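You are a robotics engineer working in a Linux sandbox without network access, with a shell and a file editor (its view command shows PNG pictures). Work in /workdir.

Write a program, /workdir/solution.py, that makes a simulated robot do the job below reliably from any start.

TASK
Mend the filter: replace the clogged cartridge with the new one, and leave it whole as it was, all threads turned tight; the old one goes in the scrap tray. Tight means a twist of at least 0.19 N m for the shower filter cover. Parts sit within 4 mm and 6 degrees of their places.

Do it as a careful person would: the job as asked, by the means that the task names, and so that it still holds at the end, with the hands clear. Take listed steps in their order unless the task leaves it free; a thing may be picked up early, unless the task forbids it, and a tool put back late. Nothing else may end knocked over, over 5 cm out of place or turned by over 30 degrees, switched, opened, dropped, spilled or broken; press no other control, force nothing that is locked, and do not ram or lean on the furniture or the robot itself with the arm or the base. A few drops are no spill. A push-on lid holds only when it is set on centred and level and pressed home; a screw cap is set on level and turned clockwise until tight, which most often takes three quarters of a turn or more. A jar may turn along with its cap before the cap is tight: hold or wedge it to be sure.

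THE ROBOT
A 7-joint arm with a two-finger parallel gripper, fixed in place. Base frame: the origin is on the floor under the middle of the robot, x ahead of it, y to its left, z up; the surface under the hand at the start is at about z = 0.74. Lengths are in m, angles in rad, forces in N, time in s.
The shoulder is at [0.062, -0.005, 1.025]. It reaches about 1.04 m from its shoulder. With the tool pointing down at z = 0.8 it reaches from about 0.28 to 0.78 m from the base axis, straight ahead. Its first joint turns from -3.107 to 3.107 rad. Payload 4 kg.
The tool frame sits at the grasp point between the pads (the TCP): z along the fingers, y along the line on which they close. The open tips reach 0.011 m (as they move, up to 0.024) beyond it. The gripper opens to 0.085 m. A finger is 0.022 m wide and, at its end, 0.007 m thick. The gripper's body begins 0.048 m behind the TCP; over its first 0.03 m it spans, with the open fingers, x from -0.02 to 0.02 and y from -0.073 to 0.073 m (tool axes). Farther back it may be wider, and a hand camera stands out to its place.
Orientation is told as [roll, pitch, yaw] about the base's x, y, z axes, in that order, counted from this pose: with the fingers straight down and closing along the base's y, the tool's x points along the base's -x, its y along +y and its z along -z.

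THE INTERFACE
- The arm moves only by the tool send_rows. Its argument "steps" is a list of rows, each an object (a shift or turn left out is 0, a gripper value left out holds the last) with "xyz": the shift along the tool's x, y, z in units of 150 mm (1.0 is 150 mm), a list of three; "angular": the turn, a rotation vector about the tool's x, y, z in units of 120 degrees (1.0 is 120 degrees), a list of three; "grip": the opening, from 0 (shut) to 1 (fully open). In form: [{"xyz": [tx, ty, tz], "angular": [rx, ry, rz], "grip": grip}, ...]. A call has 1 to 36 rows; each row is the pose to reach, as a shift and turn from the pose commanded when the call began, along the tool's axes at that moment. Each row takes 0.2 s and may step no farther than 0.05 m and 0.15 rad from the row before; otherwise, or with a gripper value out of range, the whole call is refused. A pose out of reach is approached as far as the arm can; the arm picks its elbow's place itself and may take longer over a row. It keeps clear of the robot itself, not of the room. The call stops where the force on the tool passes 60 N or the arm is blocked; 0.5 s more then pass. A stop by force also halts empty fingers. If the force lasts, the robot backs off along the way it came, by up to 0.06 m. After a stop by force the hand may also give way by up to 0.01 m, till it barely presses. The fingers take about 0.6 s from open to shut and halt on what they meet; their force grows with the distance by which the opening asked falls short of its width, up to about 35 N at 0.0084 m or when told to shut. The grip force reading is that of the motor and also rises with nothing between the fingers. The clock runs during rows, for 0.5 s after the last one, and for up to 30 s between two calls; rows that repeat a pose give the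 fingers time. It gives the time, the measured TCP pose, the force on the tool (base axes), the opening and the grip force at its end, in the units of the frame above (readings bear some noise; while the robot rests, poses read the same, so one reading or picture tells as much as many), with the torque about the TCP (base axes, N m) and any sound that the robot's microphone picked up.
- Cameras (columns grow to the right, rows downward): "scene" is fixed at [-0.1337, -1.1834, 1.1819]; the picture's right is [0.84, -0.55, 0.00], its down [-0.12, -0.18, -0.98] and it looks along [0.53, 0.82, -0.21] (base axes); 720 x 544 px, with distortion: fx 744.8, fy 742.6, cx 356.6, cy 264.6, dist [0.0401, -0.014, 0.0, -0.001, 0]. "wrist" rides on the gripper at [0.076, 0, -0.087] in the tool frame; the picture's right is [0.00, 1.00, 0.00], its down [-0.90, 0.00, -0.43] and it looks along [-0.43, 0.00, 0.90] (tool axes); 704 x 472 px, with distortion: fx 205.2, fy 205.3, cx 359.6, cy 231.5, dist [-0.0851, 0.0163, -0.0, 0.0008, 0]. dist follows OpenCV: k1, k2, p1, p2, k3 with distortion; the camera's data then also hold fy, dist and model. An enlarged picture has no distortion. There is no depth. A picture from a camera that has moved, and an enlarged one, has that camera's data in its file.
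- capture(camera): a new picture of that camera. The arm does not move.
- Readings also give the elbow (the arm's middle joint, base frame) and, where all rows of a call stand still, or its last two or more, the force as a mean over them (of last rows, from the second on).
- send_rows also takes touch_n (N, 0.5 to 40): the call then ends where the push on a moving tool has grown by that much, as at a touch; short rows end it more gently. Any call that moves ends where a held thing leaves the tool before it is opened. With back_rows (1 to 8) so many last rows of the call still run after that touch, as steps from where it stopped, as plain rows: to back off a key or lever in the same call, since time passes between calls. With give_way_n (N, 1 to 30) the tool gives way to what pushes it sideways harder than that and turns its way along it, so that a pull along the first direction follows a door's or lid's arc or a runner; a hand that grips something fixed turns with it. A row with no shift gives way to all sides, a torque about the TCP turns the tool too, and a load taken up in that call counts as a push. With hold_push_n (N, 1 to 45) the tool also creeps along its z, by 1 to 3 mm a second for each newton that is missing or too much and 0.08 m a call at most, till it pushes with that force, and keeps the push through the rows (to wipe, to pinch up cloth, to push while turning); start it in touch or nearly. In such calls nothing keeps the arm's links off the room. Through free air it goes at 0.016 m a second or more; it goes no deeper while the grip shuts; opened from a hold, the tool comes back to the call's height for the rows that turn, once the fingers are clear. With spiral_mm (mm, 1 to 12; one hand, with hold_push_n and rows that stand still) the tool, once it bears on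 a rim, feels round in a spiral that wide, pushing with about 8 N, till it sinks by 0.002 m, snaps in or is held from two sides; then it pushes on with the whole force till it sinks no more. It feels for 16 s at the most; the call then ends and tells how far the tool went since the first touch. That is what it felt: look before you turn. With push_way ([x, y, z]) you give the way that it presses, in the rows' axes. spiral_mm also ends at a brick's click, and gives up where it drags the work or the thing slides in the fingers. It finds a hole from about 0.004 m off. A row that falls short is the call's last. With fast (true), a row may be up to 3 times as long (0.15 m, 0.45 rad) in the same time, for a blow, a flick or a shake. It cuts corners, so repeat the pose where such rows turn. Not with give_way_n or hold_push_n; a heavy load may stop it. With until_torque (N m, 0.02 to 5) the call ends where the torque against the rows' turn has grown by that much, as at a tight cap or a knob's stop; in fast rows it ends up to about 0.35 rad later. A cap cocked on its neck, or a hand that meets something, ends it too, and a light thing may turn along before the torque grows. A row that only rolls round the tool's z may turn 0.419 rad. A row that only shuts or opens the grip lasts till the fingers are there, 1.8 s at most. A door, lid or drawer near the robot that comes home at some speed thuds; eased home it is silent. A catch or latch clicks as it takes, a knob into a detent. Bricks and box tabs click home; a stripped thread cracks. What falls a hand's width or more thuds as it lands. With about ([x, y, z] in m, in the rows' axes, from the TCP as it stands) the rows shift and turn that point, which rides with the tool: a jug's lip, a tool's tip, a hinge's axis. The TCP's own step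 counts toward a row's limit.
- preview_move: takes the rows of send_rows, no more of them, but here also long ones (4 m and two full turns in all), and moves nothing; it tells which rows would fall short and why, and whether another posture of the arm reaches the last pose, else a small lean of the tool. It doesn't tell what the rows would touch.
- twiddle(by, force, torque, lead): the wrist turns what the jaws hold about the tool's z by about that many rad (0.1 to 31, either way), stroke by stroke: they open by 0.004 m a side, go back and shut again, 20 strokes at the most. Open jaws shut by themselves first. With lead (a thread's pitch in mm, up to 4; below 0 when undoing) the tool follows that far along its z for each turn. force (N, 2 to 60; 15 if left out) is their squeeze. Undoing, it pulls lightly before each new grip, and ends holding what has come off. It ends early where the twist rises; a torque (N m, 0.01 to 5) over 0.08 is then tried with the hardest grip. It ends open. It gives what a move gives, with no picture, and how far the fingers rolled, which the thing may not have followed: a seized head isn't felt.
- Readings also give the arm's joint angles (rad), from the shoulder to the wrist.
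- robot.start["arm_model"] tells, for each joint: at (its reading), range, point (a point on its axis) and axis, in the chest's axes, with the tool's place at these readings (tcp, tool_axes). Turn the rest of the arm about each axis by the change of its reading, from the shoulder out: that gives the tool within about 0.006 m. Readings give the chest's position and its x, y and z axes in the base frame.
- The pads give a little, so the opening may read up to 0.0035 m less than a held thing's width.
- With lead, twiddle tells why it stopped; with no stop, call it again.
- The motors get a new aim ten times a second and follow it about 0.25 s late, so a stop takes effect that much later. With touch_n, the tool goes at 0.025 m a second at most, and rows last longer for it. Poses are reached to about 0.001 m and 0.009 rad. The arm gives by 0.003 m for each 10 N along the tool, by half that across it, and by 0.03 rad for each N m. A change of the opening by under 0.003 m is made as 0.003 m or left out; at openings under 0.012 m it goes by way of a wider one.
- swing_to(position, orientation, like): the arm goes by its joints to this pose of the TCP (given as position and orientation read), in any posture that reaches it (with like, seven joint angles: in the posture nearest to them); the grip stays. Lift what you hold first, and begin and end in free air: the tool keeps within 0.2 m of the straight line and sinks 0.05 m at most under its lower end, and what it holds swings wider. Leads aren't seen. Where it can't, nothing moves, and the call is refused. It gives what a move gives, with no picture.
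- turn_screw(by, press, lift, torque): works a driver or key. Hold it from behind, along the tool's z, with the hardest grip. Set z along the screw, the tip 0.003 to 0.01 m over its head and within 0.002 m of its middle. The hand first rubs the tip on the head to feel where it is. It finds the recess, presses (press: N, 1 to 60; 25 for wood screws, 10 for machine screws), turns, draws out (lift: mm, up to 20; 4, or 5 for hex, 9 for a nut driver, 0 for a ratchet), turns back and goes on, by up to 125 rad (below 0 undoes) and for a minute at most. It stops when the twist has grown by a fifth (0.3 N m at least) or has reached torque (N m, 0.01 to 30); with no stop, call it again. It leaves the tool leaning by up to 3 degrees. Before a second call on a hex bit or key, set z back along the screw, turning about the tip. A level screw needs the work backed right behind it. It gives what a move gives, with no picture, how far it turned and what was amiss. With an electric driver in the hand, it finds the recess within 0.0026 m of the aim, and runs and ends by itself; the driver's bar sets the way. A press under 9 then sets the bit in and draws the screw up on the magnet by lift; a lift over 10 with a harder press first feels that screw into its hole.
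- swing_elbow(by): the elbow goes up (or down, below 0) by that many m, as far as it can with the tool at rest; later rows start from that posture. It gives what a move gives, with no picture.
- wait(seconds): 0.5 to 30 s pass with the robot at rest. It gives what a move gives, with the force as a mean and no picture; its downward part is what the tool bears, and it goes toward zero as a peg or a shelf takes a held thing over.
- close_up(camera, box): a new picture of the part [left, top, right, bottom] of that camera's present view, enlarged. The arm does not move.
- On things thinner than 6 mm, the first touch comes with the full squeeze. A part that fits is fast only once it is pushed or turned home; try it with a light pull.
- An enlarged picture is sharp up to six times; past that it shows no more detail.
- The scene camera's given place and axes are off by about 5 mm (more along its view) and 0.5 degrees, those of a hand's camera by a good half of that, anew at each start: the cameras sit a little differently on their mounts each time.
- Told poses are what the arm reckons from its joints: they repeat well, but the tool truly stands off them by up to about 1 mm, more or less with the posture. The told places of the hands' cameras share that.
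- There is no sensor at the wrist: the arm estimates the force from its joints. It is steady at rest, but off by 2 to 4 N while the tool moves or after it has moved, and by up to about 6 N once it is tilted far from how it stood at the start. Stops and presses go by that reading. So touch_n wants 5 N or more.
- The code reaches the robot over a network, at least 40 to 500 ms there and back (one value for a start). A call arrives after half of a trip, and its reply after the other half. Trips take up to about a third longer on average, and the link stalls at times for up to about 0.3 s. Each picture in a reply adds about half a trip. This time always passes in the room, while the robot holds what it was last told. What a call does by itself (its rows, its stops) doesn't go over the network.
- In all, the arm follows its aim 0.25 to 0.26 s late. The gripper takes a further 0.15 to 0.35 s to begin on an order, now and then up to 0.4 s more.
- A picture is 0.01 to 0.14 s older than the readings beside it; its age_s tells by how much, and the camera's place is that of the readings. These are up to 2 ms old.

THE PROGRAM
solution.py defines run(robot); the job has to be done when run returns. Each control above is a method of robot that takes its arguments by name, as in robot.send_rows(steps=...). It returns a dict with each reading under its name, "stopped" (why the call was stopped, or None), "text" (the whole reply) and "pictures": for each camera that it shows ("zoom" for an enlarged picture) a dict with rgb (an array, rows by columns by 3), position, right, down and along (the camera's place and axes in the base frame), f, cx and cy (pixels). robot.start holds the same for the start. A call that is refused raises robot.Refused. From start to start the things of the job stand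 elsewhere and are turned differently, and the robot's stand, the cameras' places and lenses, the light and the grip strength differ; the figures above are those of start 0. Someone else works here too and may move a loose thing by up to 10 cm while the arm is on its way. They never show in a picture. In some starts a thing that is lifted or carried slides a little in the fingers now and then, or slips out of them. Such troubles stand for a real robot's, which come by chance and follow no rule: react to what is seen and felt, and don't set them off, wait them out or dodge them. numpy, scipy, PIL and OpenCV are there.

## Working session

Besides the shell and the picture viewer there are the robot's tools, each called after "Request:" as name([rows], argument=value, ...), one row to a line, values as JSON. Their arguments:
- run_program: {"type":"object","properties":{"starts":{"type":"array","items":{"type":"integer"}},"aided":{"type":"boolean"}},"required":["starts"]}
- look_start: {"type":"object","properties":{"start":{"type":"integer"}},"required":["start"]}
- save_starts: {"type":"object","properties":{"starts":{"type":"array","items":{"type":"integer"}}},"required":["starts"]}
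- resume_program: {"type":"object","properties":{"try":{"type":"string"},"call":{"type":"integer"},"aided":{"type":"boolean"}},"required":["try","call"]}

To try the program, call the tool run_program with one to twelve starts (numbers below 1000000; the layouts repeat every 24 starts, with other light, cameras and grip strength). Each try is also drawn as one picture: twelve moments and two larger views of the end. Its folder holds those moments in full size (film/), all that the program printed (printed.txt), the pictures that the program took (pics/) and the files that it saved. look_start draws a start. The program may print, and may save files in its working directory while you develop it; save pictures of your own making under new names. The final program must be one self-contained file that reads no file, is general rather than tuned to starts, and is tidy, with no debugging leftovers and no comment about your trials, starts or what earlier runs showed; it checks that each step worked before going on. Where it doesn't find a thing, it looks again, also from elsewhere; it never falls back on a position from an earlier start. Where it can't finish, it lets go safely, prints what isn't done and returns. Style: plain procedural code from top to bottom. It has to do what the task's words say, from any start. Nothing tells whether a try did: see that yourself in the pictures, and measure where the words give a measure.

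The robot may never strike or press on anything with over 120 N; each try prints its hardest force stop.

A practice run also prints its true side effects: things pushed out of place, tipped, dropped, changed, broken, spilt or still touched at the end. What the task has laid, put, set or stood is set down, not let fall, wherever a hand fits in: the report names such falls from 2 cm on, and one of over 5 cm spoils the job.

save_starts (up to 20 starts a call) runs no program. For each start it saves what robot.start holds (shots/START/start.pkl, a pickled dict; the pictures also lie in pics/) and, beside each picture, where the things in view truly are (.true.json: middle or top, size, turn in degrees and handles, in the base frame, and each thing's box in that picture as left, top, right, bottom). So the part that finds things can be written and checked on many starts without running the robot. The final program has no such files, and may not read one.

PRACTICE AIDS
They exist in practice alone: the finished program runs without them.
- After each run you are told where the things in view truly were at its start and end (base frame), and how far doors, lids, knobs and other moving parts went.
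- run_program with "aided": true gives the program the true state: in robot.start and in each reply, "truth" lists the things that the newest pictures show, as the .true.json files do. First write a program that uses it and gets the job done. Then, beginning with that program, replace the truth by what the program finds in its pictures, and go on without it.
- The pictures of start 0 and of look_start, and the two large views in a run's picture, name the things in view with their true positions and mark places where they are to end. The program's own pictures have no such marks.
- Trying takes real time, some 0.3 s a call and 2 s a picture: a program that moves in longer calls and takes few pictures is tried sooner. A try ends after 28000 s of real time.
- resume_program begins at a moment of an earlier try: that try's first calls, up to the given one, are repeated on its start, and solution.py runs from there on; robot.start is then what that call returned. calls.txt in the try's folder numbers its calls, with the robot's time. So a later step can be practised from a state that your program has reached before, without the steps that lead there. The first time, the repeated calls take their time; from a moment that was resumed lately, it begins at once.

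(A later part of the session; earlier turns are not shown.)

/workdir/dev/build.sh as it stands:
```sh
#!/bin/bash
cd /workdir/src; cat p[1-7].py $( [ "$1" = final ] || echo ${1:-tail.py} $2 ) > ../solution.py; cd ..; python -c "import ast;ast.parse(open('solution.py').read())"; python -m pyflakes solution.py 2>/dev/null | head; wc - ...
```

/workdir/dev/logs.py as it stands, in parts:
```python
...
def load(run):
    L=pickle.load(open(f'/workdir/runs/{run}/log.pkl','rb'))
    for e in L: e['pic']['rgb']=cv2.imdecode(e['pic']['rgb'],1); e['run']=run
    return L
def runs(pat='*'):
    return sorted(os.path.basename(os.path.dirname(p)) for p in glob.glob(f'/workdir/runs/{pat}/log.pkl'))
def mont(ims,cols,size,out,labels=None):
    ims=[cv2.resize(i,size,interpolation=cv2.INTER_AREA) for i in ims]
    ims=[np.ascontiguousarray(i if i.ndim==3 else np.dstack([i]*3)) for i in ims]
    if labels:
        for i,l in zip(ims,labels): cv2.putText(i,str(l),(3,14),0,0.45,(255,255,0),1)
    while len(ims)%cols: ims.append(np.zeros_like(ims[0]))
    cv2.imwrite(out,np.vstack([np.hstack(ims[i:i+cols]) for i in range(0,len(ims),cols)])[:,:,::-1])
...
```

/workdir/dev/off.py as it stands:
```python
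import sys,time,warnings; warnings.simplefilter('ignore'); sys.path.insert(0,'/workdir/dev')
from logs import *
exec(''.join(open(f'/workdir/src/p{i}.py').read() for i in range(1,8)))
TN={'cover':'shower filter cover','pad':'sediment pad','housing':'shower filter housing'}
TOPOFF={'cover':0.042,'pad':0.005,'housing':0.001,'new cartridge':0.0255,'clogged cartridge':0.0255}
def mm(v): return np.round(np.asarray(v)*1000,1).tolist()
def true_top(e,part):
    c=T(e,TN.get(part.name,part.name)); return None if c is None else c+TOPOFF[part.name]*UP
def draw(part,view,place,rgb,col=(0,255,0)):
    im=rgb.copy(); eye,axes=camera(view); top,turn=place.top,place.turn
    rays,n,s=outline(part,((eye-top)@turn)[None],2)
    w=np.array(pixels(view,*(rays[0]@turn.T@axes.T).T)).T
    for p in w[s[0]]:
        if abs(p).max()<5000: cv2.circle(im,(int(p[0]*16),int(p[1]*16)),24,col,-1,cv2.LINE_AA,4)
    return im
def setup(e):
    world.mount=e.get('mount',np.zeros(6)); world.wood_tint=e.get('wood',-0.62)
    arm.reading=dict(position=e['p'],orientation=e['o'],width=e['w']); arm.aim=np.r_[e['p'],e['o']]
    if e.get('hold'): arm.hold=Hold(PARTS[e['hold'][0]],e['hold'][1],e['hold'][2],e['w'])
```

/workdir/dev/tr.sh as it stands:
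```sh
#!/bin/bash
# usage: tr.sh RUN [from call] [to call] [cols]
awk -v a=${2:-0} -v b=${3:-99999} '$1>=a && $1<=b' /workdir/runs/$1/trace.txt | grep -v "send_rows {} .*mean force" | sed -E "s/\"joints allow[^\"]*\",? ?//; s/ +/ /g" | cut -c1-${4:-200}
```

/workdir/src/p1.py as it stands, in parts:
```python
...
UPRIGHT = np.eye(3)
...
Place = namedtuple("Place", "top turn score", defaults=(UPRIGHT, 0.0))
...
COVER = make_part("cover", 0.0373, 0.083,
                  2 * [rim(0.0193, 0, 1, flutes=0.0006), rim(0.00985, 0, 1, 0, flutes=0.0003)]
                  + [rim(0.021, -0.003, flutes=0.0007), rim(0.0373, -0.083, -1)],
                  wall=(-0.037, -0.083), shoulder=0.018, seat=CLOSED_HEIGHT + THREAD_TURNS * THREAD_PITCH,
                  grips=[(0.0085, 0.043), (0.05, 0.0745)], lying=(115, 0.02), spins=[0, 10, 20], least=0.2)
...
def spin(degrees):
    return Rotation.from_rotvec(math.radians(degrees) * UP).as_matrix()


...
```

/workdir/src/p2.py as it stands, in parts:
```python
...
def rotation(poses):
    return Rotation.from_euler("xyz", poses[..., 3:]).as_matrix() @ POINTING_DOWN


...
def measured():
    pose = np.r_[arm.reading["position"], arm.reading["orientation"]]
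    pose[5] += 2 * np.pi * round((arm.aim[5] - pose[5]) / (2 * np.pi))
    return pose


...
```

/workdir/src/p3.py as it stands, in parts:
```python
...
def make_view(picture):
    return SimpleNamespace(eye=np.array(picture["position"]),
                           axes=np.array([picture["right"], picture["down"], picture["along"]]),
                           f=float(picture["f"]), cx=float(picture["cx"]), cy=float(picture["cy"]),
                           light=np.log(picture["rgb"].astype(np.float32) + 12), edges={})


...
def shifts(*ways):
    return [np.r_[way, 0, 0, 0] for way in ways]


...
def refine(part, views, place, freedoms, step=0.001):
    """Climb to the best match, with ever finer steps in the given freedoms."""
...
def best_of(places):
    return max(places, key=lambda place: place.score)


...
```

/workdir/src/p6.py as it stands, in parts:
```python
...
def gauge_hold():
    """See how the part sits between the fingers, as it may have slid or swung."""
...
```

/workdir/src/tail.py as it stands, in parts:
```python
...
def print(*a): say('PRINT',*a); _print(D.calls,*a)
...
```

```bash
cd /workdir; dev/build.sh; ls runs | tail -30; cat dev/logs.py
```

```text
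1313 solution.py
023_start2
023_start4
024_start0
024_start2
024_start4
025_start24
025_start25
025_start26
025_start27
025_start28
025_start29
025_start30
025_start31
025_start32
025_start33
026_start34
026_start35
027_start49
027_start51
027_start53
027_start56
027_start58
027_start62
028_start53
029_start53
030_start53
031_start54
031_start55
031_start57
031_start59
import pickle,glob,cv2,numpy as np,os
def load(run):
    L=pickle.load(open(f'/workdir/runs/{run}/log.pkl','rb'))
    for e in L: e['pic']['rgb']=cv2.imdecode(e['pic']['rgb'],1); e['run']=run
    return L
def runs(pat='*'):
    return sorted(os.path.basename(os.path.dirname(p)) for p in glob.glob(f'/workdir/runs/{pat}/log.pkl'))
def mont(ims,cols,size,out,labels=None):
    ims=[cv2.resize(i,size,interpolation=cv2.INTER_AREA) for i in ims]
    ims=[np.ascontiguousarray(i if i.ndim==3 else np.dstack([i]*3)) for i in ims]
    if labels:
        for i,l in zip(ims,labels): cv2.putText(i,str(l),(3,14),0,0.45,(255,255,0),1)
    while len(ims)%cols: ims.append(np.zeros_like(ims[0]))
    cv2.imwrite(out,np.vstack([np.hstack(ims[i:i+cols]) for i in range(0,len(ims),cols)])[:,:,::-1])
def T(e,name,key='centre'):
    for t in e['truth'] or []:
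        if t['name']==name and key in t: return np.array(t[key])
```

Request:
run_program(starts=[72,74,76,78,79,81], aided=true)

```text
start 72: the program ran to its end; ended at 436 s after 228 calls; force stops 1, the hardest at 60 N; side effects: none; picture: runs/032_start72/film.png
truly, at the start (base frame, m): new cartridge middle [0.517, -0.099, 0.773], turned 66.0 degrees; shower filter cover middle [0.615, -0.05, 0.827], turned -90.0 degrees; scrap tray top [0.62, 0.27, 0.744], turned -90.0 degrees; shower filter housing middle [0.615, -0.05, 0.772], turned -90.0 degrees; scrap tray middle [0.62, 0.27, 0.755], turned -90.0 degrees
truly, at the end (base frame, m): new cartridge middle [0.517, -0.099, 0.773], turned 66.0 degrees; sediment pad middle [0.616, -0.048, 0.836], turned -79.0 degrees; shower filter cover middle [0.74, 0.0, 0.782], turned -136.0 degrees; clogged cartridge middle [0.616, -0.049, 0.805], turned -87.0 degrees; scrap tray top [0.62, 0.27, 0.744], turned -90.0 degrees; leaflet middle [0.738, -0.337, 0.873], turned -92.0 degrees; shower filter housing middle [0.615, -0.05, 0.772], turned -87.0 degrees
124 Trying to set the cover aside: something is in the way of the cover.
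137 While freeing the hand: something is in the way of the cover.
151 While freeing the hand: something is in the way of the cover.
176 Trying to set the cover aside: the arm was stopped: stopped in row 5: the arm was blocked (hand on something outside); the commanded pose is now the measured one.
185 Trying to set the cover aside: the arm was stopped: out of reach.
203 Trying to set the cover aside: the arm was stopped: stopped in row 6: the force on the tool passed its limit at 60 N (the readings are from after the stop); the commanded pose is now the measured one.
221 Trying to set the cover aside: the arm was stopped: stopped in row 4: the arm was blocked (hand on something outside); the commanded pose is now the measured one.
226 Trying to set the cover aside: the arm was stopped: out of reach.
228 Not done: set the cover aside, set the pad aside, put the clogged cartridge in the tray, fit the new cartridge, fit the pad, set the cover on, screw the cover tight, move the hand clear.
228  435.6 end real 411 cpu 60

start 74: the program ran to its end; ended at 777 s after 465 calls; force stops 0; side effects: none; picture: runs/032_start74/film.png
truly, at the start (base frame, m): new cartridge middle [0.73, -0.298, 0.773], turned -86.0 degrees; shower filter cover middle [0.715, -0.1, 0.827], turned -90.0 degrees; scrap tray top [0.72, 0.22, 0.744], turned -90.0 degrees; shower filter housing middle [0.715, -0.1, 0.772], turned -90.0 degrees
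truly, at the end (base frame, m): shower filter cover middle [0.715, -0.1, 0.827], turned -100.0 degrees; clogged cartridge middle [0.72, 0.221, 0.777], turned -86.0 degrees; scrap tray top [0.72, 0.22, 0.744], turned -90.0 degrees; shower filter housing middle [0.715, -0.1, 0.772], turned -94.0 degrees; scrap tray middle [0.72, 0.22, 0.755], turned -90.0 degrees
464 The cover is tightened with 0.65 N m.
465 The filter is mended.
465  776.9 end real 707 cpu 66

start 76: the program ran to its end; ended at 763 s after 460 calls; force stops 0; side effects: none; picture: runs/032_start76/film.png
truly, at the start (base frame, m): new cartridge middle [0.77, 0.113, 0.773], turned 159.0 degrees; shower filter cover middle [0.565, 0.0, 0.827], turned -90.0 degrees; scrap tray top [0.57, 0.32, 0.744], turned -90.0 degrees; leaflet middle [0.721, -0.275, 0.873], turned -90.0 degrees; shower filter housing middle [0.565, 0.0, 0.772], turned -90.0 degrees
truly, at the end (base frame, m): shower filter cover middle [0.565, 0.0, 0.827], turned -92.0 degrees; clogged cartridge middle [0.57, 0.321, 0.777], turned -88.0 degrees; scrap tray top [0.57, 0.32, 0.744], turned -90.0 degrees; shower filter housing middle [0.565, 0.0, 0.772], turned -94.0 degrees; scrap tray middle [0.57, 0.32, 0.755], turned -90.0 degrees
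459 The cover is tightened with 0.59 N m.
460 The filter is mended.
460  763.0 end real 694 cpu 65

start 78: the program ran to its end; ended at 724 s after 451 calls; force stops 0; side effects: none; picture: runs/032_start78/film.png
truly, at the start (base frame, m): new cartridge middle [0.63, -0.12, 0.773], turned 95.0 degrees; shower filter cover middle [0.665, 0.05, 0.827], turned -90.0 degrees; scrap tray top [0.67, 0.37, 0.744], turned -90.0 degrees
truly, at the end (base frame, m): shower filter cover middle [0.665, 0.05, 0.827], turned -92.0 degrees; clogged cartridge middle [0.661, 0.361, 0.777], turned -133.0 degrees; scrap tray top [0.67, 0.37, 0.744], turned -90.0 degrees; shower filter housing middle [0.665, 0.05, 0.772], turned -94.0 degrees; scrap tray middle [0.67, 0.37, 0.755], turned -90.0 degrees
450 The cover is tightened with 0.50 N m.
451 The filter is mended.
451  724.4 end real 675 cpu 67

start 79: the program ran to its end; ended at 854 s after 462 calls; force stops 0; side effects: none; picture: runs/032_start79/film.png
truly, at the start (base frame, m): new cartridge middle [0.596, -0.091, 0.773], turned -49.0 degrees; shower filter cover middle [0.715, -0.05, 0.827], turned -90.0 degrees; scrap tray top [0.72, 0.27, 0.744], turned -90.0 degrees
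truly, at the end (base frame, m): shower filter cover middle [0.715, -0.05, 0.827], turned -98.0 degrees; clogged cartridge middle [0.711, 0.26, 0.777], turned -127.0 degrees; scrap tray top [0.72, 0.27, 0.744], turned -90.0 degrees; shower filter housing middle [0.715, -0.05, 0.772], turned -94.0 degrees; scrap tray middle [0.72, 0.27, 0.755], turned -90.0 degrees
165 Trying to set the pad aside: the pad slipped out of the fingers.
461 The cover is tightened with 0.64 N m.
462 The filter is mended.
462  854.0 end real 746 cpu 68

start 81: the program ran to its end; ended at 784 s after 529 calls; force stops 0; side effects: none; picture: runs/032_start81/film.png
truly, at the start (base frame, m): new cartridge middle [0.507, -0.023, 0.773], turned -145.0 degrees; shower filter cover middle [0.615, 0.05, 0.827], turned -90.0 degrees; scrap tray top [0.62, 0.37, 0.744], turned -90.0 degrees; shower filter housing middle [0.615, 0.05, 0.772], turned -90.0 degrees; scrap tray middle [0.62, 0.37, 0.755], turned -90.0 degrees
truly, at the end (base frame, m): new cartridge middle [0.615, 0.049, 0.805], turned -130.0 degrees; sediment pad middle [0.615, 0.049, 0.836], turned -101.0 degrees; shower filter cover middle [0.707, 0.159, 0.782], turned -101.0 degrees; clogged cartridge middle [0.62, 0.372, 0.777], turned -86.0 degrees; scrap tray top [0.62, 0.37, 0.744], turned -90.0 degrees; shower filter housing middle [0.615, 0.05, 0.772], turned -87.0 degrees; scrap tray middle [0.62, 0.37, 0.755], turned -90.0 degrees; leaflet middle [0.776, -0.238, 0.873], turned -89.0 degrees
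360 Trying to set the cover on: the cover slipped out of the fingers.
398 Trying to set the cover on: the arm cannot reach there.
436 Trying to set the cover on: the arm cannot reach there.
474 Trying to set the cover on: the arm cannot reach there.
489 Trying to set the cover on: the arm was stopped: out of reach.
527 Trying to set the cover on: the arm cannot reach there.
529 Not done: set the cover on, screw the cover tight, move the hand clear.
529  783.9 end real 688 cpu 96
```

```bash
cd /workdir; dev/tr.sh 032_start72 0 40 220; echo ...; dev/tr.sh 032_start72 95 230 260
```

```text
 0 0.0 == find the parts real 0 cpu 0
 10 13.5 map front 0.43 ['cover [616.2, -49.4, 869.0] tilt 0.0 sc 0.40 err [1.2, 0.6, 0.0] true tilt 0', 'new cartridge [518.8, -97.6, 799.0] tilt 0.0 sc 0.53 err [1.8, 1.4, 0.5] true tilt 0', 'scrap tray [620.9, 270.1, 
 22 40.1 calib cover [613.9, -50.2, 869.0] tilt 0.0 sc 0.42 err [-1.1, -0.2, 0.0] true tilt 0 mount [-2.5, 1.3, -1.0, -0.1, -0.3, 2.8]
 22 40.1 == unscrew the cover real 64 cpu 20
 32 56.0 fit cover [613.8, -50.4, 868.0] tilt 0.0 sc 0.50 err [-1.2, -0.4, -1.0] true tilt 0
...
103 222.7 fit cover [613.6, -50.4, 874.5] tilt 0.0 sc 0.49 err [-1.4, -0.4, -0.5] true tilt 0
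104 222.7 grip cover [613.6, -50.4, 879.0] [-0.0, 0.0, -90.0] lean 0
113 234.9 gauge cover [612.6, -49.8, 875.4] tilt 1.1 sc 0.47 err [-1.4, 0.9, -0.5] true tilt 1 off [0.5, -1.0, 3.8] lean -1.3 bias 0.0 w 0.0439
116 240.0 gauge cover [612.2, -50.7, 933.7] tilt 0.5 sc 0.43 err [-1.9, -1.0, -1.3] true tilt 1 off [-0.2, -1.3, 4.8] lean 0.2 bias 0.6 w 0.0439
118 245.0 carried [718.9, 54.8, 823.0] [720.2, 55.0, 922.8] [0.0, 0.0, -90.0]
119 245.0 gauge cover [718.8, 55.3, 917.7] tilt 0.3 sc 0.47 err [-1.2, -0.5, -1.3] true tilt 1 off [-0.1, -1.0, 4.5] lean -0.2 bias 0.6 w 0.0439
124 253.7 send_rows {'touch_n': 8} [0.7189, 0.0552, 0.8378] [0.004, 0.002, -1.574] F [-0.9, -1.4, 1.8] T [0.18, -0.14, 0.03] w 0.0428 ["stopped in row 9: '"]
124 256.1 touch False excess [-1.0, 0.3, 10.3]
124 256.1 PRINT Trying to set the cover aside: something is in the way of the cover.
127 260.9 gauge cover [719.6, 24.4, 899.8] tilt 46.3 sc 0.47 err [0.9, -14.3, 4.8] true tilt 0 off [-31.7, 0.2, 22.8] lean -46.1 bias 0.6 w 0.0428
130 268.2 carried [538.9, 84.8, 823.0] [538.7, 123.2, 911.0] [0.0, -46.0, -90.0]
131 268.2 gauge cover [540.0, 91.8, 934.1] tilt 56.2 sc 0.16 err [1.1, -35.1, 48.8] true tilt 46 off [-31.7, 0.2, 22.8] lean -46.1 bias 0.6 w 0.0428
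137 278.2 send_rows {'touch_n': 8} [0.5386, 0.1239, 0.8441] [0.0, -0.806, -1.573] F [0.5, -0.6, 1.2] T [0.25, 0.09, -0.01] w 0.0424 ["stopped in row 5: '"]
137 279.8 touch False excess [-0.2, 0.7, 28.2]
137 279.8 PRINT While freeing the hand: something is in the way of the cover.
140 284.0 gauge cover [538.6, 86.0, 938.8] tilt 46.8 sc 0.21 err [0.6, -35.6, 47.1] true tilt 48 off [-46.4, 0.5, 7.8] lean 0.6 bias 0.6 w 0.0424
143 291.7 carried [553.9, -215.2, 823.0] [553.4, -168.8, 926.3] [0.0, 1.0, -90.0]
144 291.7 gauge cover [555.2, -215.9, 919.7] tilt 0.3 sc 0.13 err [1.1, -59.7, 6.7] true tilt 1 off [-46.4, 0.5, 7.8] lean 0.6 bias 0.6 w 0.0424
151 303.2 send_rows {'touch_n': 8} [0.5529, -0.1699, 0.8378] [0.002, 0.017, -1.572] F [-2.2, -1.1, -0.2] T [0.09, -0.12, -0.06] w 0.0424 ["stopped in row 10: '"]
151 305.8 touch False excess [-0.6, -1.0, 6.2]
151 305.8 PRINT While freeing the hand: something is in the way of the cover.
156 318.8 send_rows {'touch_n': 8} [0.7322, 0.025, 0.8471] [-0.004, 0.01, -1.224] F [-1.8, -0.8, -0.5] T [0.2, -0.16, 0.0] w 0.0416 ["stopped in row 6: '"]
169 338.8 search ['cover [869.5, 51.3, 760.0] tilt 115.0 sc 0.47 err [167.6, 51.7, -4.3] true tilt 0', 'cover [869.5, 31.3, 760.0] tilt 115.0 sc 0.46 err [167.6, 30.8, -4.2] true tilt 0', 'cover [869.5, -77.4, 760.0] tilt 115.3 sc 0.44 err [167.4, -76.0, -4.0]
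173 348.7 preview short would fall short: row 2, 3, 4, 5, 6, 7, 8 (row 2: joint 4 at its end (1 is at the shoulder); short by 0.007 m and 0.209 rad; another posture of the ar
174 348.7 preview short would fall short: row 3, 4, 5, 6, 7, 8, 9, 10 (row 3: joint 4 at its end (1 is at the shoulder); short by 0.005 m and 0.105 rad; no clear posture reac
176 348.7 send_rows {} [0.8056, 0.0516, 0.8635] [-0.038, 0.201, -3.101] F [-7.8, -7.3, -7.9] T [0.93, -0.88, -0.27] w 0.0736 ['out of reach, approached as far as the arm can: row 5 (row 5: joint 4 at its end (1 is at the shoulder); short by 0.007 m and 0.017 r
176 351.1 PRINT Trying to set the cover aside: the arm was stopped: stopped in row 5: the arm was blocked (hand on something outside); the commanded pose is now the measured one.
177 351.1 send_rows {} [0.8007, 0.0494, 0.8697] [-0.026, 0.161, -3.093] F [-2.4, -0.7, -1.9] T [0.16, -0.4, -0.14] w 0.0852 ['stops so far: 1']
178 352.5 send_rows {} [0.8007, 0.0494, 0.8697] [-0.026, 0.161, -3.093] F [-3.1, -0.7, -1.4] T [0.14, -0.55, -0.14] w 0.0852 ['stops so far: 1']
179 353.7 send_rows {} [0.5874, 0.1079, 1.1247] [-0.057, -0.012, -1.559] F [0.3, -1.4, -1.5] T [0.27, -0.01, -0.06] w 0.0852 ['stops so far: 1']
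181 357.6 send_rows {} [0.5909, -0.2517, 1.1282] [-0.049, -0.016, -1.559] F [-1.0, -2.8, 0.3] T [0.48, -0.13, 0.07] w 0.0852 ['stops so far: 1']
183 361.1 send_rows {} [0.6475, 0.0205, 1.1217] [-0.058, -0.011, -1.559] F [-0.9, 0.3, -0.5] T [-0.04, -0.19, 0.16] w 0.0852 ['stops so far: 1']
185 364.6 send_rows {} [0.6466, -0.0714, 1.1221] [-0.047, -0.016, -1.557] F [1.4, -0.3, -0.7] T [0.0, 0.24, -0.07] w 0.0852 ['out of reach, approached as far as the arm can: row 3 (row 3: joint 6 at its end (1 is at the shoulder); short by 0.012 m and 0.0 rad)
185 366.7 PRINT Trying to set the cover aside: the arm was stopped: out of reach.
186 366.7 send_rows {} [0.646, -0.0724, 1.1218] [-0.047, -0.016, -1.559] F [1.0, -0.9, -0.6] T [0.08, 0.2, -0.12] w 0.0852 ['stops so far: 1']
187 368.3 send_rows {} [0.646, -0.0723, 1.1218] [-0.047, -0.016, -1.559] F [1.0, -0.9, -0.5] T [0.07, 0.21, -0.12] w 0.0852 ['stops so far: 1']
188 369.5 send_rows {} [0.5791, 0.1092, 1.1108] [-0.003, 0.0, -1.569] F [0.6, -0.5, -1.2] T [0.21, 0.18, 0.1] w 0.0852 ['stops so far: 1']
190 371.6 send_rows {} [0.5791, -0.251, 1.1095] [-0.003, 0.002, -1.569] F [0.8, -1.4, 1.2] T [0.26, 0.09, 0.07] w 0.0852 ['stops so far: 1']
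192 374.8 send_rows {} [0.6391, 0.0216, 1.1098] [-0.003, 0.0, -1.569] F [-0.9, -1.7, -1.0] T [0.19, -0.08, 0.05] w 0.0852 ['stops so far: 1']
194 378.3 send_rows {} [0.6341, -0.1877, 1.1089] [-0.003, 0.0, -1.567] F [-0.8, -1.3, -0.1] T [0.23, -0.01, -0.06] w 0.0852 ['stops so far: 1']
195 380.7 search ['cover [869.0, 32.5, 760.0] tilt 115.0 sc 0.45 err [167.1, 32.3, -4.3] true tilt 0', 'cover [869.0, 49.7, 760.0] tilt 115.0 sc 0.45 err [167.1, 49.7, -4.3] true tilt 0', 'cover [869.3, 60.0, 760.0] tilt 115.0 sc 0.44 err [167.3, 59.4, -4.2] t
197 380.7 send_rows {} [0.7973, 0.0137, 0.8581] [-0.004, 0.259, -2.88] F [-1.1, -0.3, -0.8] T [0.01, -0.15, -0.1] w 0.0852 ['stops so far: 1']
199 391.1 preview short would fall short: row 3, 4, 5, 6, 7, 8, 9 (row 3: joint 4 at its end (1 is at the shoulder); short by 0.01 m and 0.314 rad; another posture of the arm
200 391.1 preview short would fall short: row 3, 4, 5, 6, 7, 8, 9, 10 (row 3: joint 4 at its end (1 is at the shoulder); short by 0.004 m and 0.105 rad; another posture of th
202 391.1 send_rows {} [0.7972, 0.0134, 0.8604] [-0.004, 0.259, -2.878] F [0.7, -1.1, -0.6] T [0.12, 0.13, -0.04] w 0.0852 ['stops so far: 1']
203 392.8 send_rows {} [0.8135, 0.0283, 0.8648] [0.002, 0.262, -3.093] F [-0.7, -0.7, -0.1] T [0.16, -0.21, 0.1] w 0.0852 ['out of reach, approached as far as the arm can: row 6 (row 6: joint 4 at its end (1 is at the shoulder); short by 0.004 m and 0.0 rad)',
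203 394.6 PRINT Trying to set the cover aside: the arm was stopped: stopped in row 6: the force on the tool passed its limit at 60 N (the readings are from after the stop); the commanded pose is now the measured one.
204 394.6 send_rows {} [0.8134, 0.0281, 0.8648] [0.002, 0.262, -3.093] F [-0.7, -0.5, -0.2] T [0.09, -0.18, 0.1] w 0.0852 ['stops so far: 2, the hardest at 60 N']
205 395.4 send_rows {} [0.8133, 0.028, 0.865] [0.002, 0.262, -3.093] F [-0.8, -0.7, -0.6] T [0.13, -0.16, 0.13] w 0.0852 ['stops so far: 2, the hardest at 60 N']
206 396.6 send_rows {} [0.5804, 0.1082, 1.1114] [-0.003, 0.007, -1.567] F [2.0, 0.5, -1.7] T [-0.06, 0.38, -0.03] w 0.0852 ['stops so far: 2, the hardest at 60 N']
208 400.4 send_rows {} [0.5808, -0.2522, 1.1091] [-0.003, 0.007, -1.567] F [-0.9, -0.9, -1.3] T [0.01, 0.03, 0.03] w 0.0852 ['stops so far: 2, the hardest at 60 N']
210 403.6 send_rows {} [0.6406, 0.0205, 1.1101] [-0.003, 0.005, -1.569] F [1.8, -0.9, -0.8] T [0.17, 0.34, -0.04] w 0.0852 ['stops so far: 2, the hardest at 60 N']
212 407.0 send_rows {} [0.6363, -0.1883, 1.1088] [-0.003, 0.005, -1.569] F [1.4, -1.2, -0.8] T [0.17, 0.22, 0.02] w 0.0852 ['stops so far: 2, the hardest at 60 N']
213 409.4 search ['cover [869.3, 43.5, 760.0] tilt 115.0 sc 0.46 err [167.3, 43.6, -4.3] true tilt 0', 'cover [869.3, 24.5, 760.0] tilt 115.0 sc 0.46 err [167.3, 24.5, -4.3] true tilt 0', 'cover [869.4, 59.2, 760.0] tilt 115.0 sc 0.45 err [167.5, 59.1, -4.3] t
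215 409.4 send_rows {} [0.7987, 0.0242, 0.8575] [-0.005, 0.262, -2.88] F [0.3, -0.4, -0.7] T [-0.03, 0.03, -0.04] w 0.0852 ['stops so far: 2, the hardest at 60 N']
217 419.8 preview short would fall short: row 3, 4, 5, 6, 7, 8, 9 (row 3: joint 4 at its end (1 is at the shoulder); short by 0.011 m and 0.314 rad; no clear posture reaches 
218 419.8 preview short would fall short: row 3, 4, 5, 6, 7, 8, 9, 10 (row 3: joint 4 at its end (1 is at the shoulder); short by 0.005 m and 0.105 rad; no clear posture reac
220 419.8 send_rows {} [0.7985, 0.0239, 0.8602] [-0.005, 0.262, -2.88] F [0.6, 1.3, -1.7] T [-0.26, -0.02, -0.03] w 0.0852 ['stops so far: 2, the hardest at 60 N']
221 421.4 send_rows {} [0.8099, 0.0483, 0.886] [-0.063, 0.249, 3.134] F [-2.7, -1.1, 10.3] T [0.07, -0.07, -0.08] w 0.0852 ['out of reach, approached as far as the arm can: row 4 (row 4: joint 4 at its end (1 is at the shoulder); short by 0.007 m and 0.017 rad
221 423.2 PRINT Trying to set the cover aside: the arm was stopped: stopped in row 4: the arm was blocked (hand on something outside); the commanded pose is now the measured one.
222 423.2 send_rows {} [0.8041, 0.046, 0.8698] [-0.037, 0.187, -3.121] F [-4.8, -0.1, 0.4] T [0.01, -0.63, -0.1] w 0.0852 ['stops so far: 3, the hardest at 60 N']
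223 424.0 send_rows {} [0.804, 0.046, 0.8698] [-0.037, 0.187, -3.121] F [-5.1, -0.2, 0.1] T [0.01, -0.63, -0.13] w 0.0852 ['stops so far: 3, the hardest at 60 N']
224 425.2 send_rows {} [0.5914, 0.1071, 1.1057] [-0.091, -0.024, -1.547] F [-0.2, 0.5, -1.1] T [-0.05, -0.01, -0.07] w 0.0852 ['stops so far: 3, the hardest at 60 N']
226 429.3 send_rows {} [0.599, -0.2419, 1.113] [-0.082, -0.028, -1.545] F [-0.6, -0.7, 0.4] T [0.23, -0.22, -0.15] w 0.0852 ['out of reach, approached as far as the arm can: row 10 (row 10: joint 6 at its end (1 is at the shoulder); short by 0.011 m and 0.0 ra
226 432.8 PRINT Trying to set the cover aside: the arm was stopped: out of reach.
227 432.8 send_rows {} [0.599, -0.2419, 1.113] [-0.082, -0.028, -1.545] F [1.4, -0.6, 0.0] T [0.26, 0.14, -0.14] w 0.0852 ['stops so far: 3, the hardest at 60 N']
228 434.4 send_rows {} [0.5989, -0.2418, 1.113] [-0.082, -0.028, -1.545] F [1.4, -0.6, 0.0] T [0.27, 0.13, -0.14] w 0.0852 ['stops so far: 3, the hardest at 60 N']
228 435.6 PRINT Not done: set the cover aside, set the pad aside, put the clogged cartridge in the tray, fit the new cartridge, fit the pad, set the cover on, screw the cover tight, move the hand clear.
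228 435.6 end real 411 cpu 60
```

View /workdir/runs/032_start72/film.png

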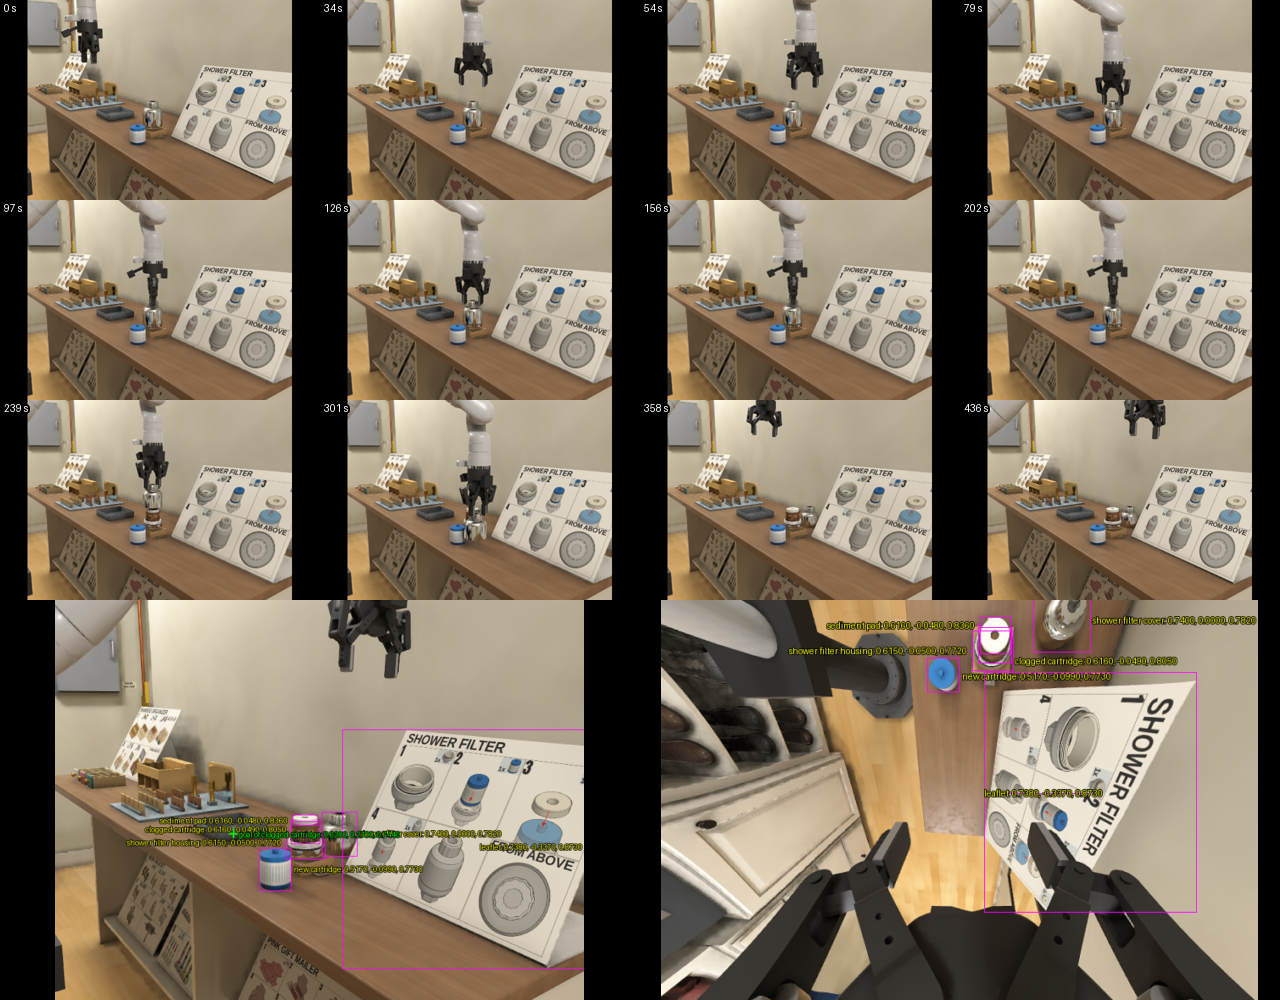

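```bash
cd /workdir; cat > dev/h1.py <<'E'
exec(open('/workdir/dev/off.py').read())
L=load('032_start72'); ims=[];lab=[]
for e in L:
    if 110<=e['tag']<=169:
        t=[t for t in e['truth'] if t['name']=='shower filter cover']
        print(e['tag'],mm(e['p']),np.round(e['o'],2),e['w'],t and (mm(t[0]['centre']),t[0].get('tilt'), mm((np.array(t[0]['centre'])-e['p'])@rotation(np.r_[e['p'],e['o']]))))
        ims.append(e['pic']['rgb']); lab.append(e['tag'])
mont(ims[:12],4,(400,286),'/tmp/m.png',lab)
E
python dev/h1.py; dev/tr.sh 032_start81 340 530 230 | grep -v "preview short" | head -70
```

```text
113 [613.6, -50.3, 879.2] [-0.   -0.   -1.57] 0.0439 ([614.0, -50.0, 834.0], 1, [0.5, 0.5, 45.2])
116 [613.5, -51.0, 938.4] [-0.   -0.   -1.57] 0.0439 ([614.0, -50.0, 893.0], 1, [1.2, 0.6, 45.4])
119 [719.8, 54.8, 922.2] [ 0.    0.   -1.57] 0.0439 ([720.0, 56.0, 877.0], 1, [1.1, 0.2, 45.2])
127 [719.4, 55.4, 922.7] [ 0.    0.   -1.57] 0.0428 ([719.0, 69.0, 866.0], 0, [13.5, -0.7, 56.7])
131 [539.5, 123.5, 911.1] [ 0.   -0.81 -1.57] 0.0428 ([539.0, 92.0, 862.0], 46, [13.6, -0.5, 56.7])
140 [538.1, 123.4, 911.2] [ 0.   -0.81 -1.57] 0.0424 ([538.0, 91.0, 863.0], 48, [12.3, -0.1, 56.8])
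144 [554.1, -169.3, 927.1] [ 0.    0.01 -1.57] 0.0424 ([554.0, -156.0, 871.0], 1, [12.8, -0.0, 56.2])
163 [579.8, 108.8, 1110.1] [ 0.    0.   -1.57] 0.0736 ([740.0, 0.0, 782.0], 0, [-110.2, 158.6, 328.4])
165 [580.3, -251.6, 1108.7] [ 0.    0.   -1.57] 0.074 ([740.0, 0.0, 782.0], 0, [249.5, 159.7, 328.3])
167 [640.0, 20.6, 1109.8] [ 0.    0.   -1.57] 0.0736 ([740.0, 0.0, 782.0], 0, [-22.1, 99.2, 327.9])
169 [635.9, -188.3, 1109.1] [ 0.    0.   -1.57] 0.0736 ([740.0, 0.0, 782.0], 0, [186.2, 104.3, 328.2])
345 589.5 fit pad [614.5, 49.7, 840.5] tilt 0.5 sc 0.55 err [-0.5, 0.6, -0.5] true tilt 0
351 595.2 fit cover [719.4, 155.9, 822.3] tilt 0.3 sc 0.49 err [-0.8, 1.0, -1.7] true tilt 0
352 595.2 grip cover [719.4, 155.9, 826.8] [-0.0, 0.0, -85.0] lean 0
359 606.7 gauge cover [718.7, 155.9, 822.7] tilt 0.4 sc 0.47 err [-1.5, 1.1, -1.3] true tilt 0 off [0.4, -0.6, 3.9] lean 0.2 bias 0.0 w 0.0432
360 606.7 send_rows {} [0.7193, 0.1559, 0.8723] [-0.003, 0.007, -1.48] F [0.1, 0.5, 0.0] T [0.12, 0.15, -0.21] w 0.0316 ['stopped in row 7: the held thing left the tool; the commanded pose is now the measured one']
360 610.1 PRINT Trying to set the cover on: the cover slipped out of the fingers.
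370 626.3 search ['cover [868.3, 225.0, 760.0] tilt 115.0 sc 0.45 err [199.3, 65.9, -4.3] true tilt 0', 'cover [868.9, -3.6, 760.0] tilt 115.2 sc 0.44 err [199.8, -159.7, -4.1] true tilt 0', 'cover [868.8, 24.1, 760.0] tilt 115.2 
398 637.6 PRINT Trying to set the cover on: the arm cannot reach there.
408 661.3 search ['cover [868.4, 218.6, 760.0] tilt 115.0 sc 0.44 err [199.4, 59.5, -4.3] true tilt 0', 'cover [869.0, -4.9, 760.0] tilt 115.2 sc 0.44 err [199.9, -161.0, -4.1] true tilt 0', 'cover [868.3, 199.1, 760.0] tilt 115.0
436 672.2 PRINT Trying to set the cover on: the arm cannot reach there.
446 696.0 search ['cover [868.3, 219.6, 760.0] tilt 115.0 sc 0.45 err [199.3, 60.9, -4.3] true tilt 0', 'cover [868.5, 77.0, 760.0] tilt 115.5 sc 0.45 err [199.4, -80.7, -3.9] true tilt 0', 'cover [868.3, 232.2, 760.0] tilt 115.0 
474 706.8 PRINT Trying to set the cover on: the arm cannot reach there.
484 730.1 search ['cover [868.8, 4.0, 760.0] tilt 116.6 sc 0.47 err [199.2, -152.8, -3.2] true tilt 0', 'cover [868.3, 218.7, 760.0] tilt 115.0 sc 0.45 err [199.3, 59.7, -4.3] true tilt 0', 'cover [868.6, 23.1, 760.0] tilt 115.2 s
489 742.2 send_rows {} [0.8082, 0.0127, 1.0342] [0.006, 0.265, -3.058] F [0.3, 2.5, -0.3] T [-0.34, 0.21, -0.25] w 0.084 ['out of reach, approached as far as the arm can: row 8 (row 8: joint 4 at its end (1 is at the shoulder); sh
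489 746.2 PRINT Trying to set the cover on: the arm was stopped: out of reach.
499 763.2 search ['cover [868.5, 226.0, 760.0] tilt 115.0 sc 0.45 err [199.6, 67.0, -4.3] true tilt 0', 'cover [868.8, 2.7, 760.0] tilt 115.5 sc 0.44 err [199.4, -152.3, -3.9] true tilt 0', 'cover [868.5, 236.1, 760.0] tilt 115.0 
527 774.8 PRINT Trying to set the cover on: the arm cannot reach there.
529 783.9 PRINT Not done: set the cover on, screw the cover tight, move the hand clear.
529 783.9 end real 688 cpu 96
```

View /tmp/m.png

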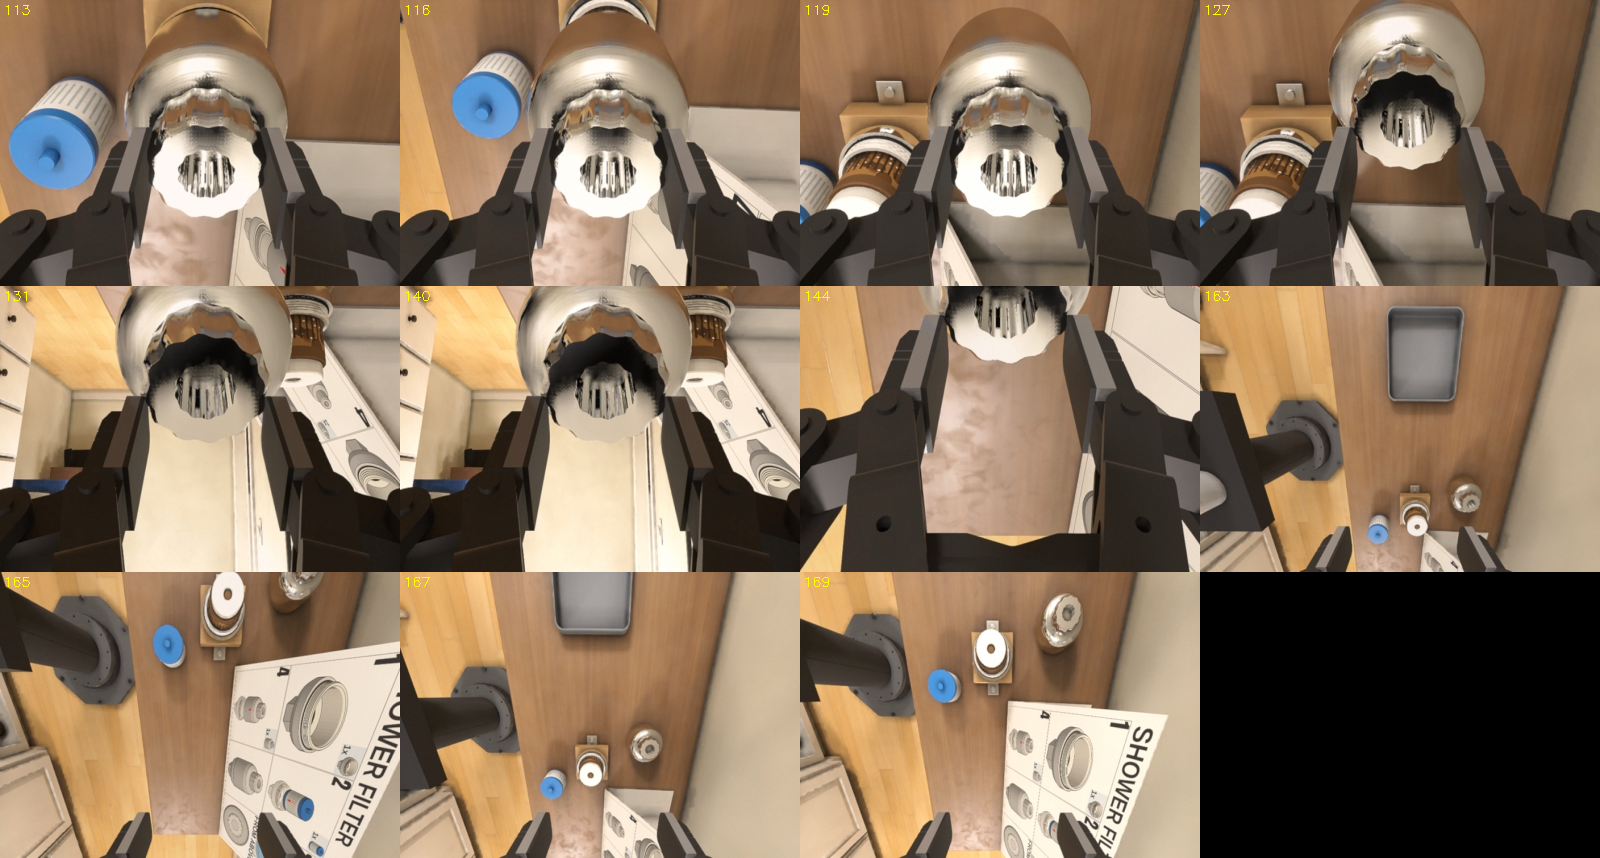

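```bash
cd /workdir; cat > dev/h2.py <<'E'
exec(open('/workdir/dev/off.py').read())
# every picture of a held part: where it truly sits in the tool frame
for run in runs('02[7-9]*')+runs('03[02]*'):
    prev=None
    for e in load(run):
        if e['hold']:
            n=e['hold'][0]; t=[t for t in e['truth'] if t['name']==TN.get(n,n) and 'centre' in t]
            if not t: continue
            o=(np.array(t[0]['centre'])-e['p'])@rotation(np.r_[e['p'],e['o']])
            if prev and prev[0]==n and e['tag']-prev[2]<14 and np.linalg.norm(o-prev[1])>0.003: print(run,e['tag'],n,'shift',mm(o-prev[1]),'tilt',prev[3],t[0]['tilt'],'hand',np.degrees(e['o']).round(),'w',prev[4],e['w'])
            prev=(n,o,e['tag'],t[0]['tilt'],e['w'])
        else: prev=None
L=load('032_start72'); ims=[]
e=[e for e in L if e['tag']==127][0]; setup(e); v=make_view(e['pic']); print(e['truth'][1])
pose=measured(); axes=rotation(pose)
tp=Place(true_top(e,COVER)); 
best=best_of(refine(COVER,[v],tp._replace(turn=spin(d)),shifts(*UPRIGHT)) for d in COVER.spins); print(best, mm(best.top-tp.top))
ims.append(draw(COVER,v,best,e['pic']['rgb']))
look_at=lambda *a: v
g=gauge_hold(); print(g); ims.append(draw(COVER,v,g,e['pic']['rgb']))
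mont(ims,2,(704,500),'/tmp/m.png')
E
python dev/h2.py
```

```text
032_start72 127 cover shift [12.4, -0.9, 11.5] tilt 1 0 hand [  0.   0. -90.] w 0.0439 0.0428
{'name': 'sediment pad', 'centre': [0.615, -0.05, 0.836], 'size': [0.048, 0.046, 0.01], 'yaw': -87.0, 'tilt': 0, 'foot_top_z': [0.831, 0.841]}
Place(top=array([0.718375, 0.069   , 0.907125]), turn=array([[ 0.99425545, -0.10703318,  0.        ],
       [ 0.10703318,  0.99425545,  0.        ],
       [ 0.        ,  0.        ,  1.        ]]), score=np.float64(0.4391764065384362)) [-0.6, 0.0, -0.9]
Place(top=array([0.7196418 , 0.02437679, 0.89984198]), turn=array([[ 0.12128257,  0.99260488, -0.00510835],
       [-0.68671931,  0.08018938, -0.72248616],
       [-0.71673365,  0.09113297,  0.69136651]]), score=np.float64(0.46590440538194444))
```

View /tmp/m.png

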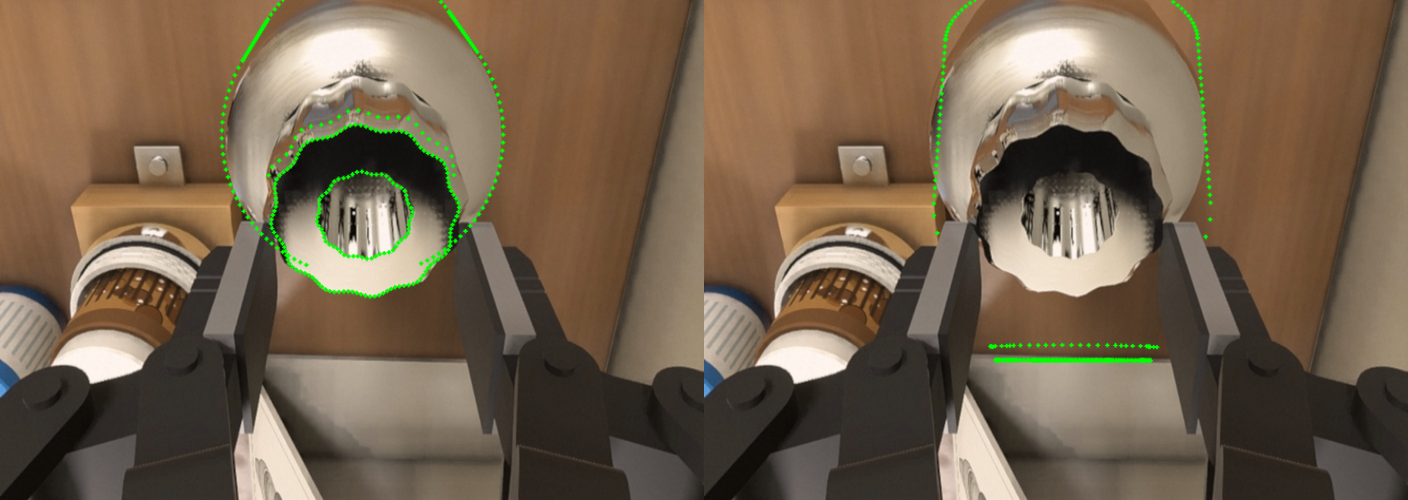

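```bash
cd /workdir; cp -r src /workdir/dev/src_032; cat dev/f5.py | head -40; grep -h "search\|DROP\|fit " runs/031_start5[4579]/trace.txt | awk '{print}' | cut -c1-60 | grep -c .; for r in 54 55 57 59; do echo $r; grep "DROP" runs/031_start$r/trace.txt; done
cat > dev/h3.py <<'E'
exec(open('/workdir/dev/off.py').read())
for run in runs('031*'):
    L=load(run); print(run)
    print(' '.join('%d%s'%(e['tag'],'W' if e['p'][2]>1.08 else '') for e in L))
E
python dev/h3.py
```

```text
exec(open('/workdir/dev/off.py').read())
PAD.rims=np.concatenate([rim(0.0236, 0, 1), rim(0.0236, -0.009, -1), rim(0.007, 0, 1, 0)])
for run in runs('027*'):
    S=[]
    for e in load(run):
        if e['pic']['f']<400 or e['tag']<12: continue
        setup(e); v=make_view(e['pic'])
        for part in (NEW,OLD,PAD,COVER):
            t=true_top(e,part)
            if t is None: continue
            w=project(v,t); H,W=v.light.shape[:2]
            if abs(w[0]-W/2)>70 or abs(w[1]-H/2)>90: continue
            p=refine(part,[v],locate(part,[v],Place(t),0.002),shifts(*UPRIGHT))
            if p.score<(0.38 if part is COVER else 0.48) or np.abs(p.top-t).max()>0.004: continue
            eye,axes=camera(v); held=bool(e['hold'])
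            S.append((SimpleNamespace(eye=v.eye,axes=v.axes),axes@(p.top-eye),t,part.name,held,rotation(arm.aim)))
    m=e['mount']
    def res(x,S,w=0.6):
        out=[]
        for v,seen,t,n,h,R in S:
            eye,axes=camera(v,x[:6]); er=axes@(t+x[6:]-eye)-seen; out.append((er-w*(er@unit(seen))*unit(seen))/0.0003)
        return np.concatenate(out)
    use=[s for s in S if s[3]!='cover']
    x=least_squares(lambda x: np.r_[res(x,S),x[:3]/0.005,x[3:6]/0.005],np.r_[m,0,0,0],loss='soft_l1',x_scale=0.001).x
    print(run,len(S),'calib',mm(m),'bundle',mm(x[:6]),'arm',mm(x[6:]))
    for name,xx in (('calib',np.r_[m,x[6:]]),('bundle',x)):
        G={}
        for v,seen,t,n,h,R in S:
            eye,axes=camera(v,xx[:6]); er=(eye+seen@axes-t-xx[6:])@R
            ang=math.degrees(math.atan2(seen[1],seen[2])); G.setdefault((n[-3:],'held' if h else 'above' if ang<-12 else 'obl'),[]).append(er)
        print('   ',name,'; '.join('%s-%s %s'%(*k,mm(np.mean(g,0))[::2]) for k,g in sorted(G.items())))
85
54
118  284.5 DROP ('cover', 'set the cover aside') f 0.27 tilt 11 [645.4, 87.1, 937.0]
55
119  248.5 DROP ('cover', 'set the cover aside') f 0.78 tilt -9 [668.3, -156.4, 920.4]
57
117  252.2 DROP ('cover', 'set the cover aside') f 0.41 tilt 34 [658.9, 96.0, 943.0]
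59
118  291.3 DROP ('cover', 'set the cover aside') f 0.76 tilt -20 [657.9, 150.6, 921.9]
258  585.2 DROP ('pad', 'set the pad aside') f 0.55 tilt -18 [664.6, -3.4, 849.4]
306  663.2 DROP ('clogged cartridge', 'put the clogged cartridge in the tray') f 0.34 tilt 4 [712.4, 154.5, 895.1]
031_start54
4W 6W 8W 10W 13 16 19 22 24W 26W 29 32 91 94 96W 98W 101 104 108 112 115 124W 126W 128W 130W 133 136 143W 145W 148 152 157 160 164 168W 170W 173 180W 182W 185 192W 194W 197
031_start55
4W 6W 8W 10W 13 16 19 22 24W 26W 29 32 91 94 96W 98W 101 104 108 113 116 125W 127W 129W 131W 134 137 140 143 146 149 151W 153W 155W 157W 160 163 168 171 174 178W 180W 183 186 192 195 198 208W 210W 213 216 221 229W 231W 234 237 243 246 249 253W 255W 258 261 265 268 271
031_start57
4W 6W 8W 10W 13 16 19 22 24W 26W 29 32 90 93 95W 97W 100 103 107 111 114 123W 125W 127W 129W 132 135 138 141 149W 151W 154 157 159W 161W 164 167 171 174 177 179W 181W 184 187 190 193 196 199 201W 203W 205W 207W 210 219W 221W 224 227 229W 231W 234 237 241 244 247 251W 253W 256 259 263 266 269 280W 282W 285 288 295 298 301
031_start59
4W 6W 8W 10W 13 16 19 22 24W 26W 29 32 90 93 95W 97W 100 103 107 112 115 124W 126W 128W 130W 133 136 139 142 145 148 150W 152W 154W 156W 159 162 167 174 177 187W 189W 192 195 200 207 210 215 227 230 232W 234W 237 240 244 249 255 264W 266W 268W 270W 273 276 278W 280W 283 286 289 292 296 300 303 312W 314W 317 320 322W 324W 327 330 334 342W 344W 347 350 353 356 360 369W 371W 374 377 380 383 387 396W 398W 401 404 407 410 414 422W 424W 427 430 433 436 440
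```

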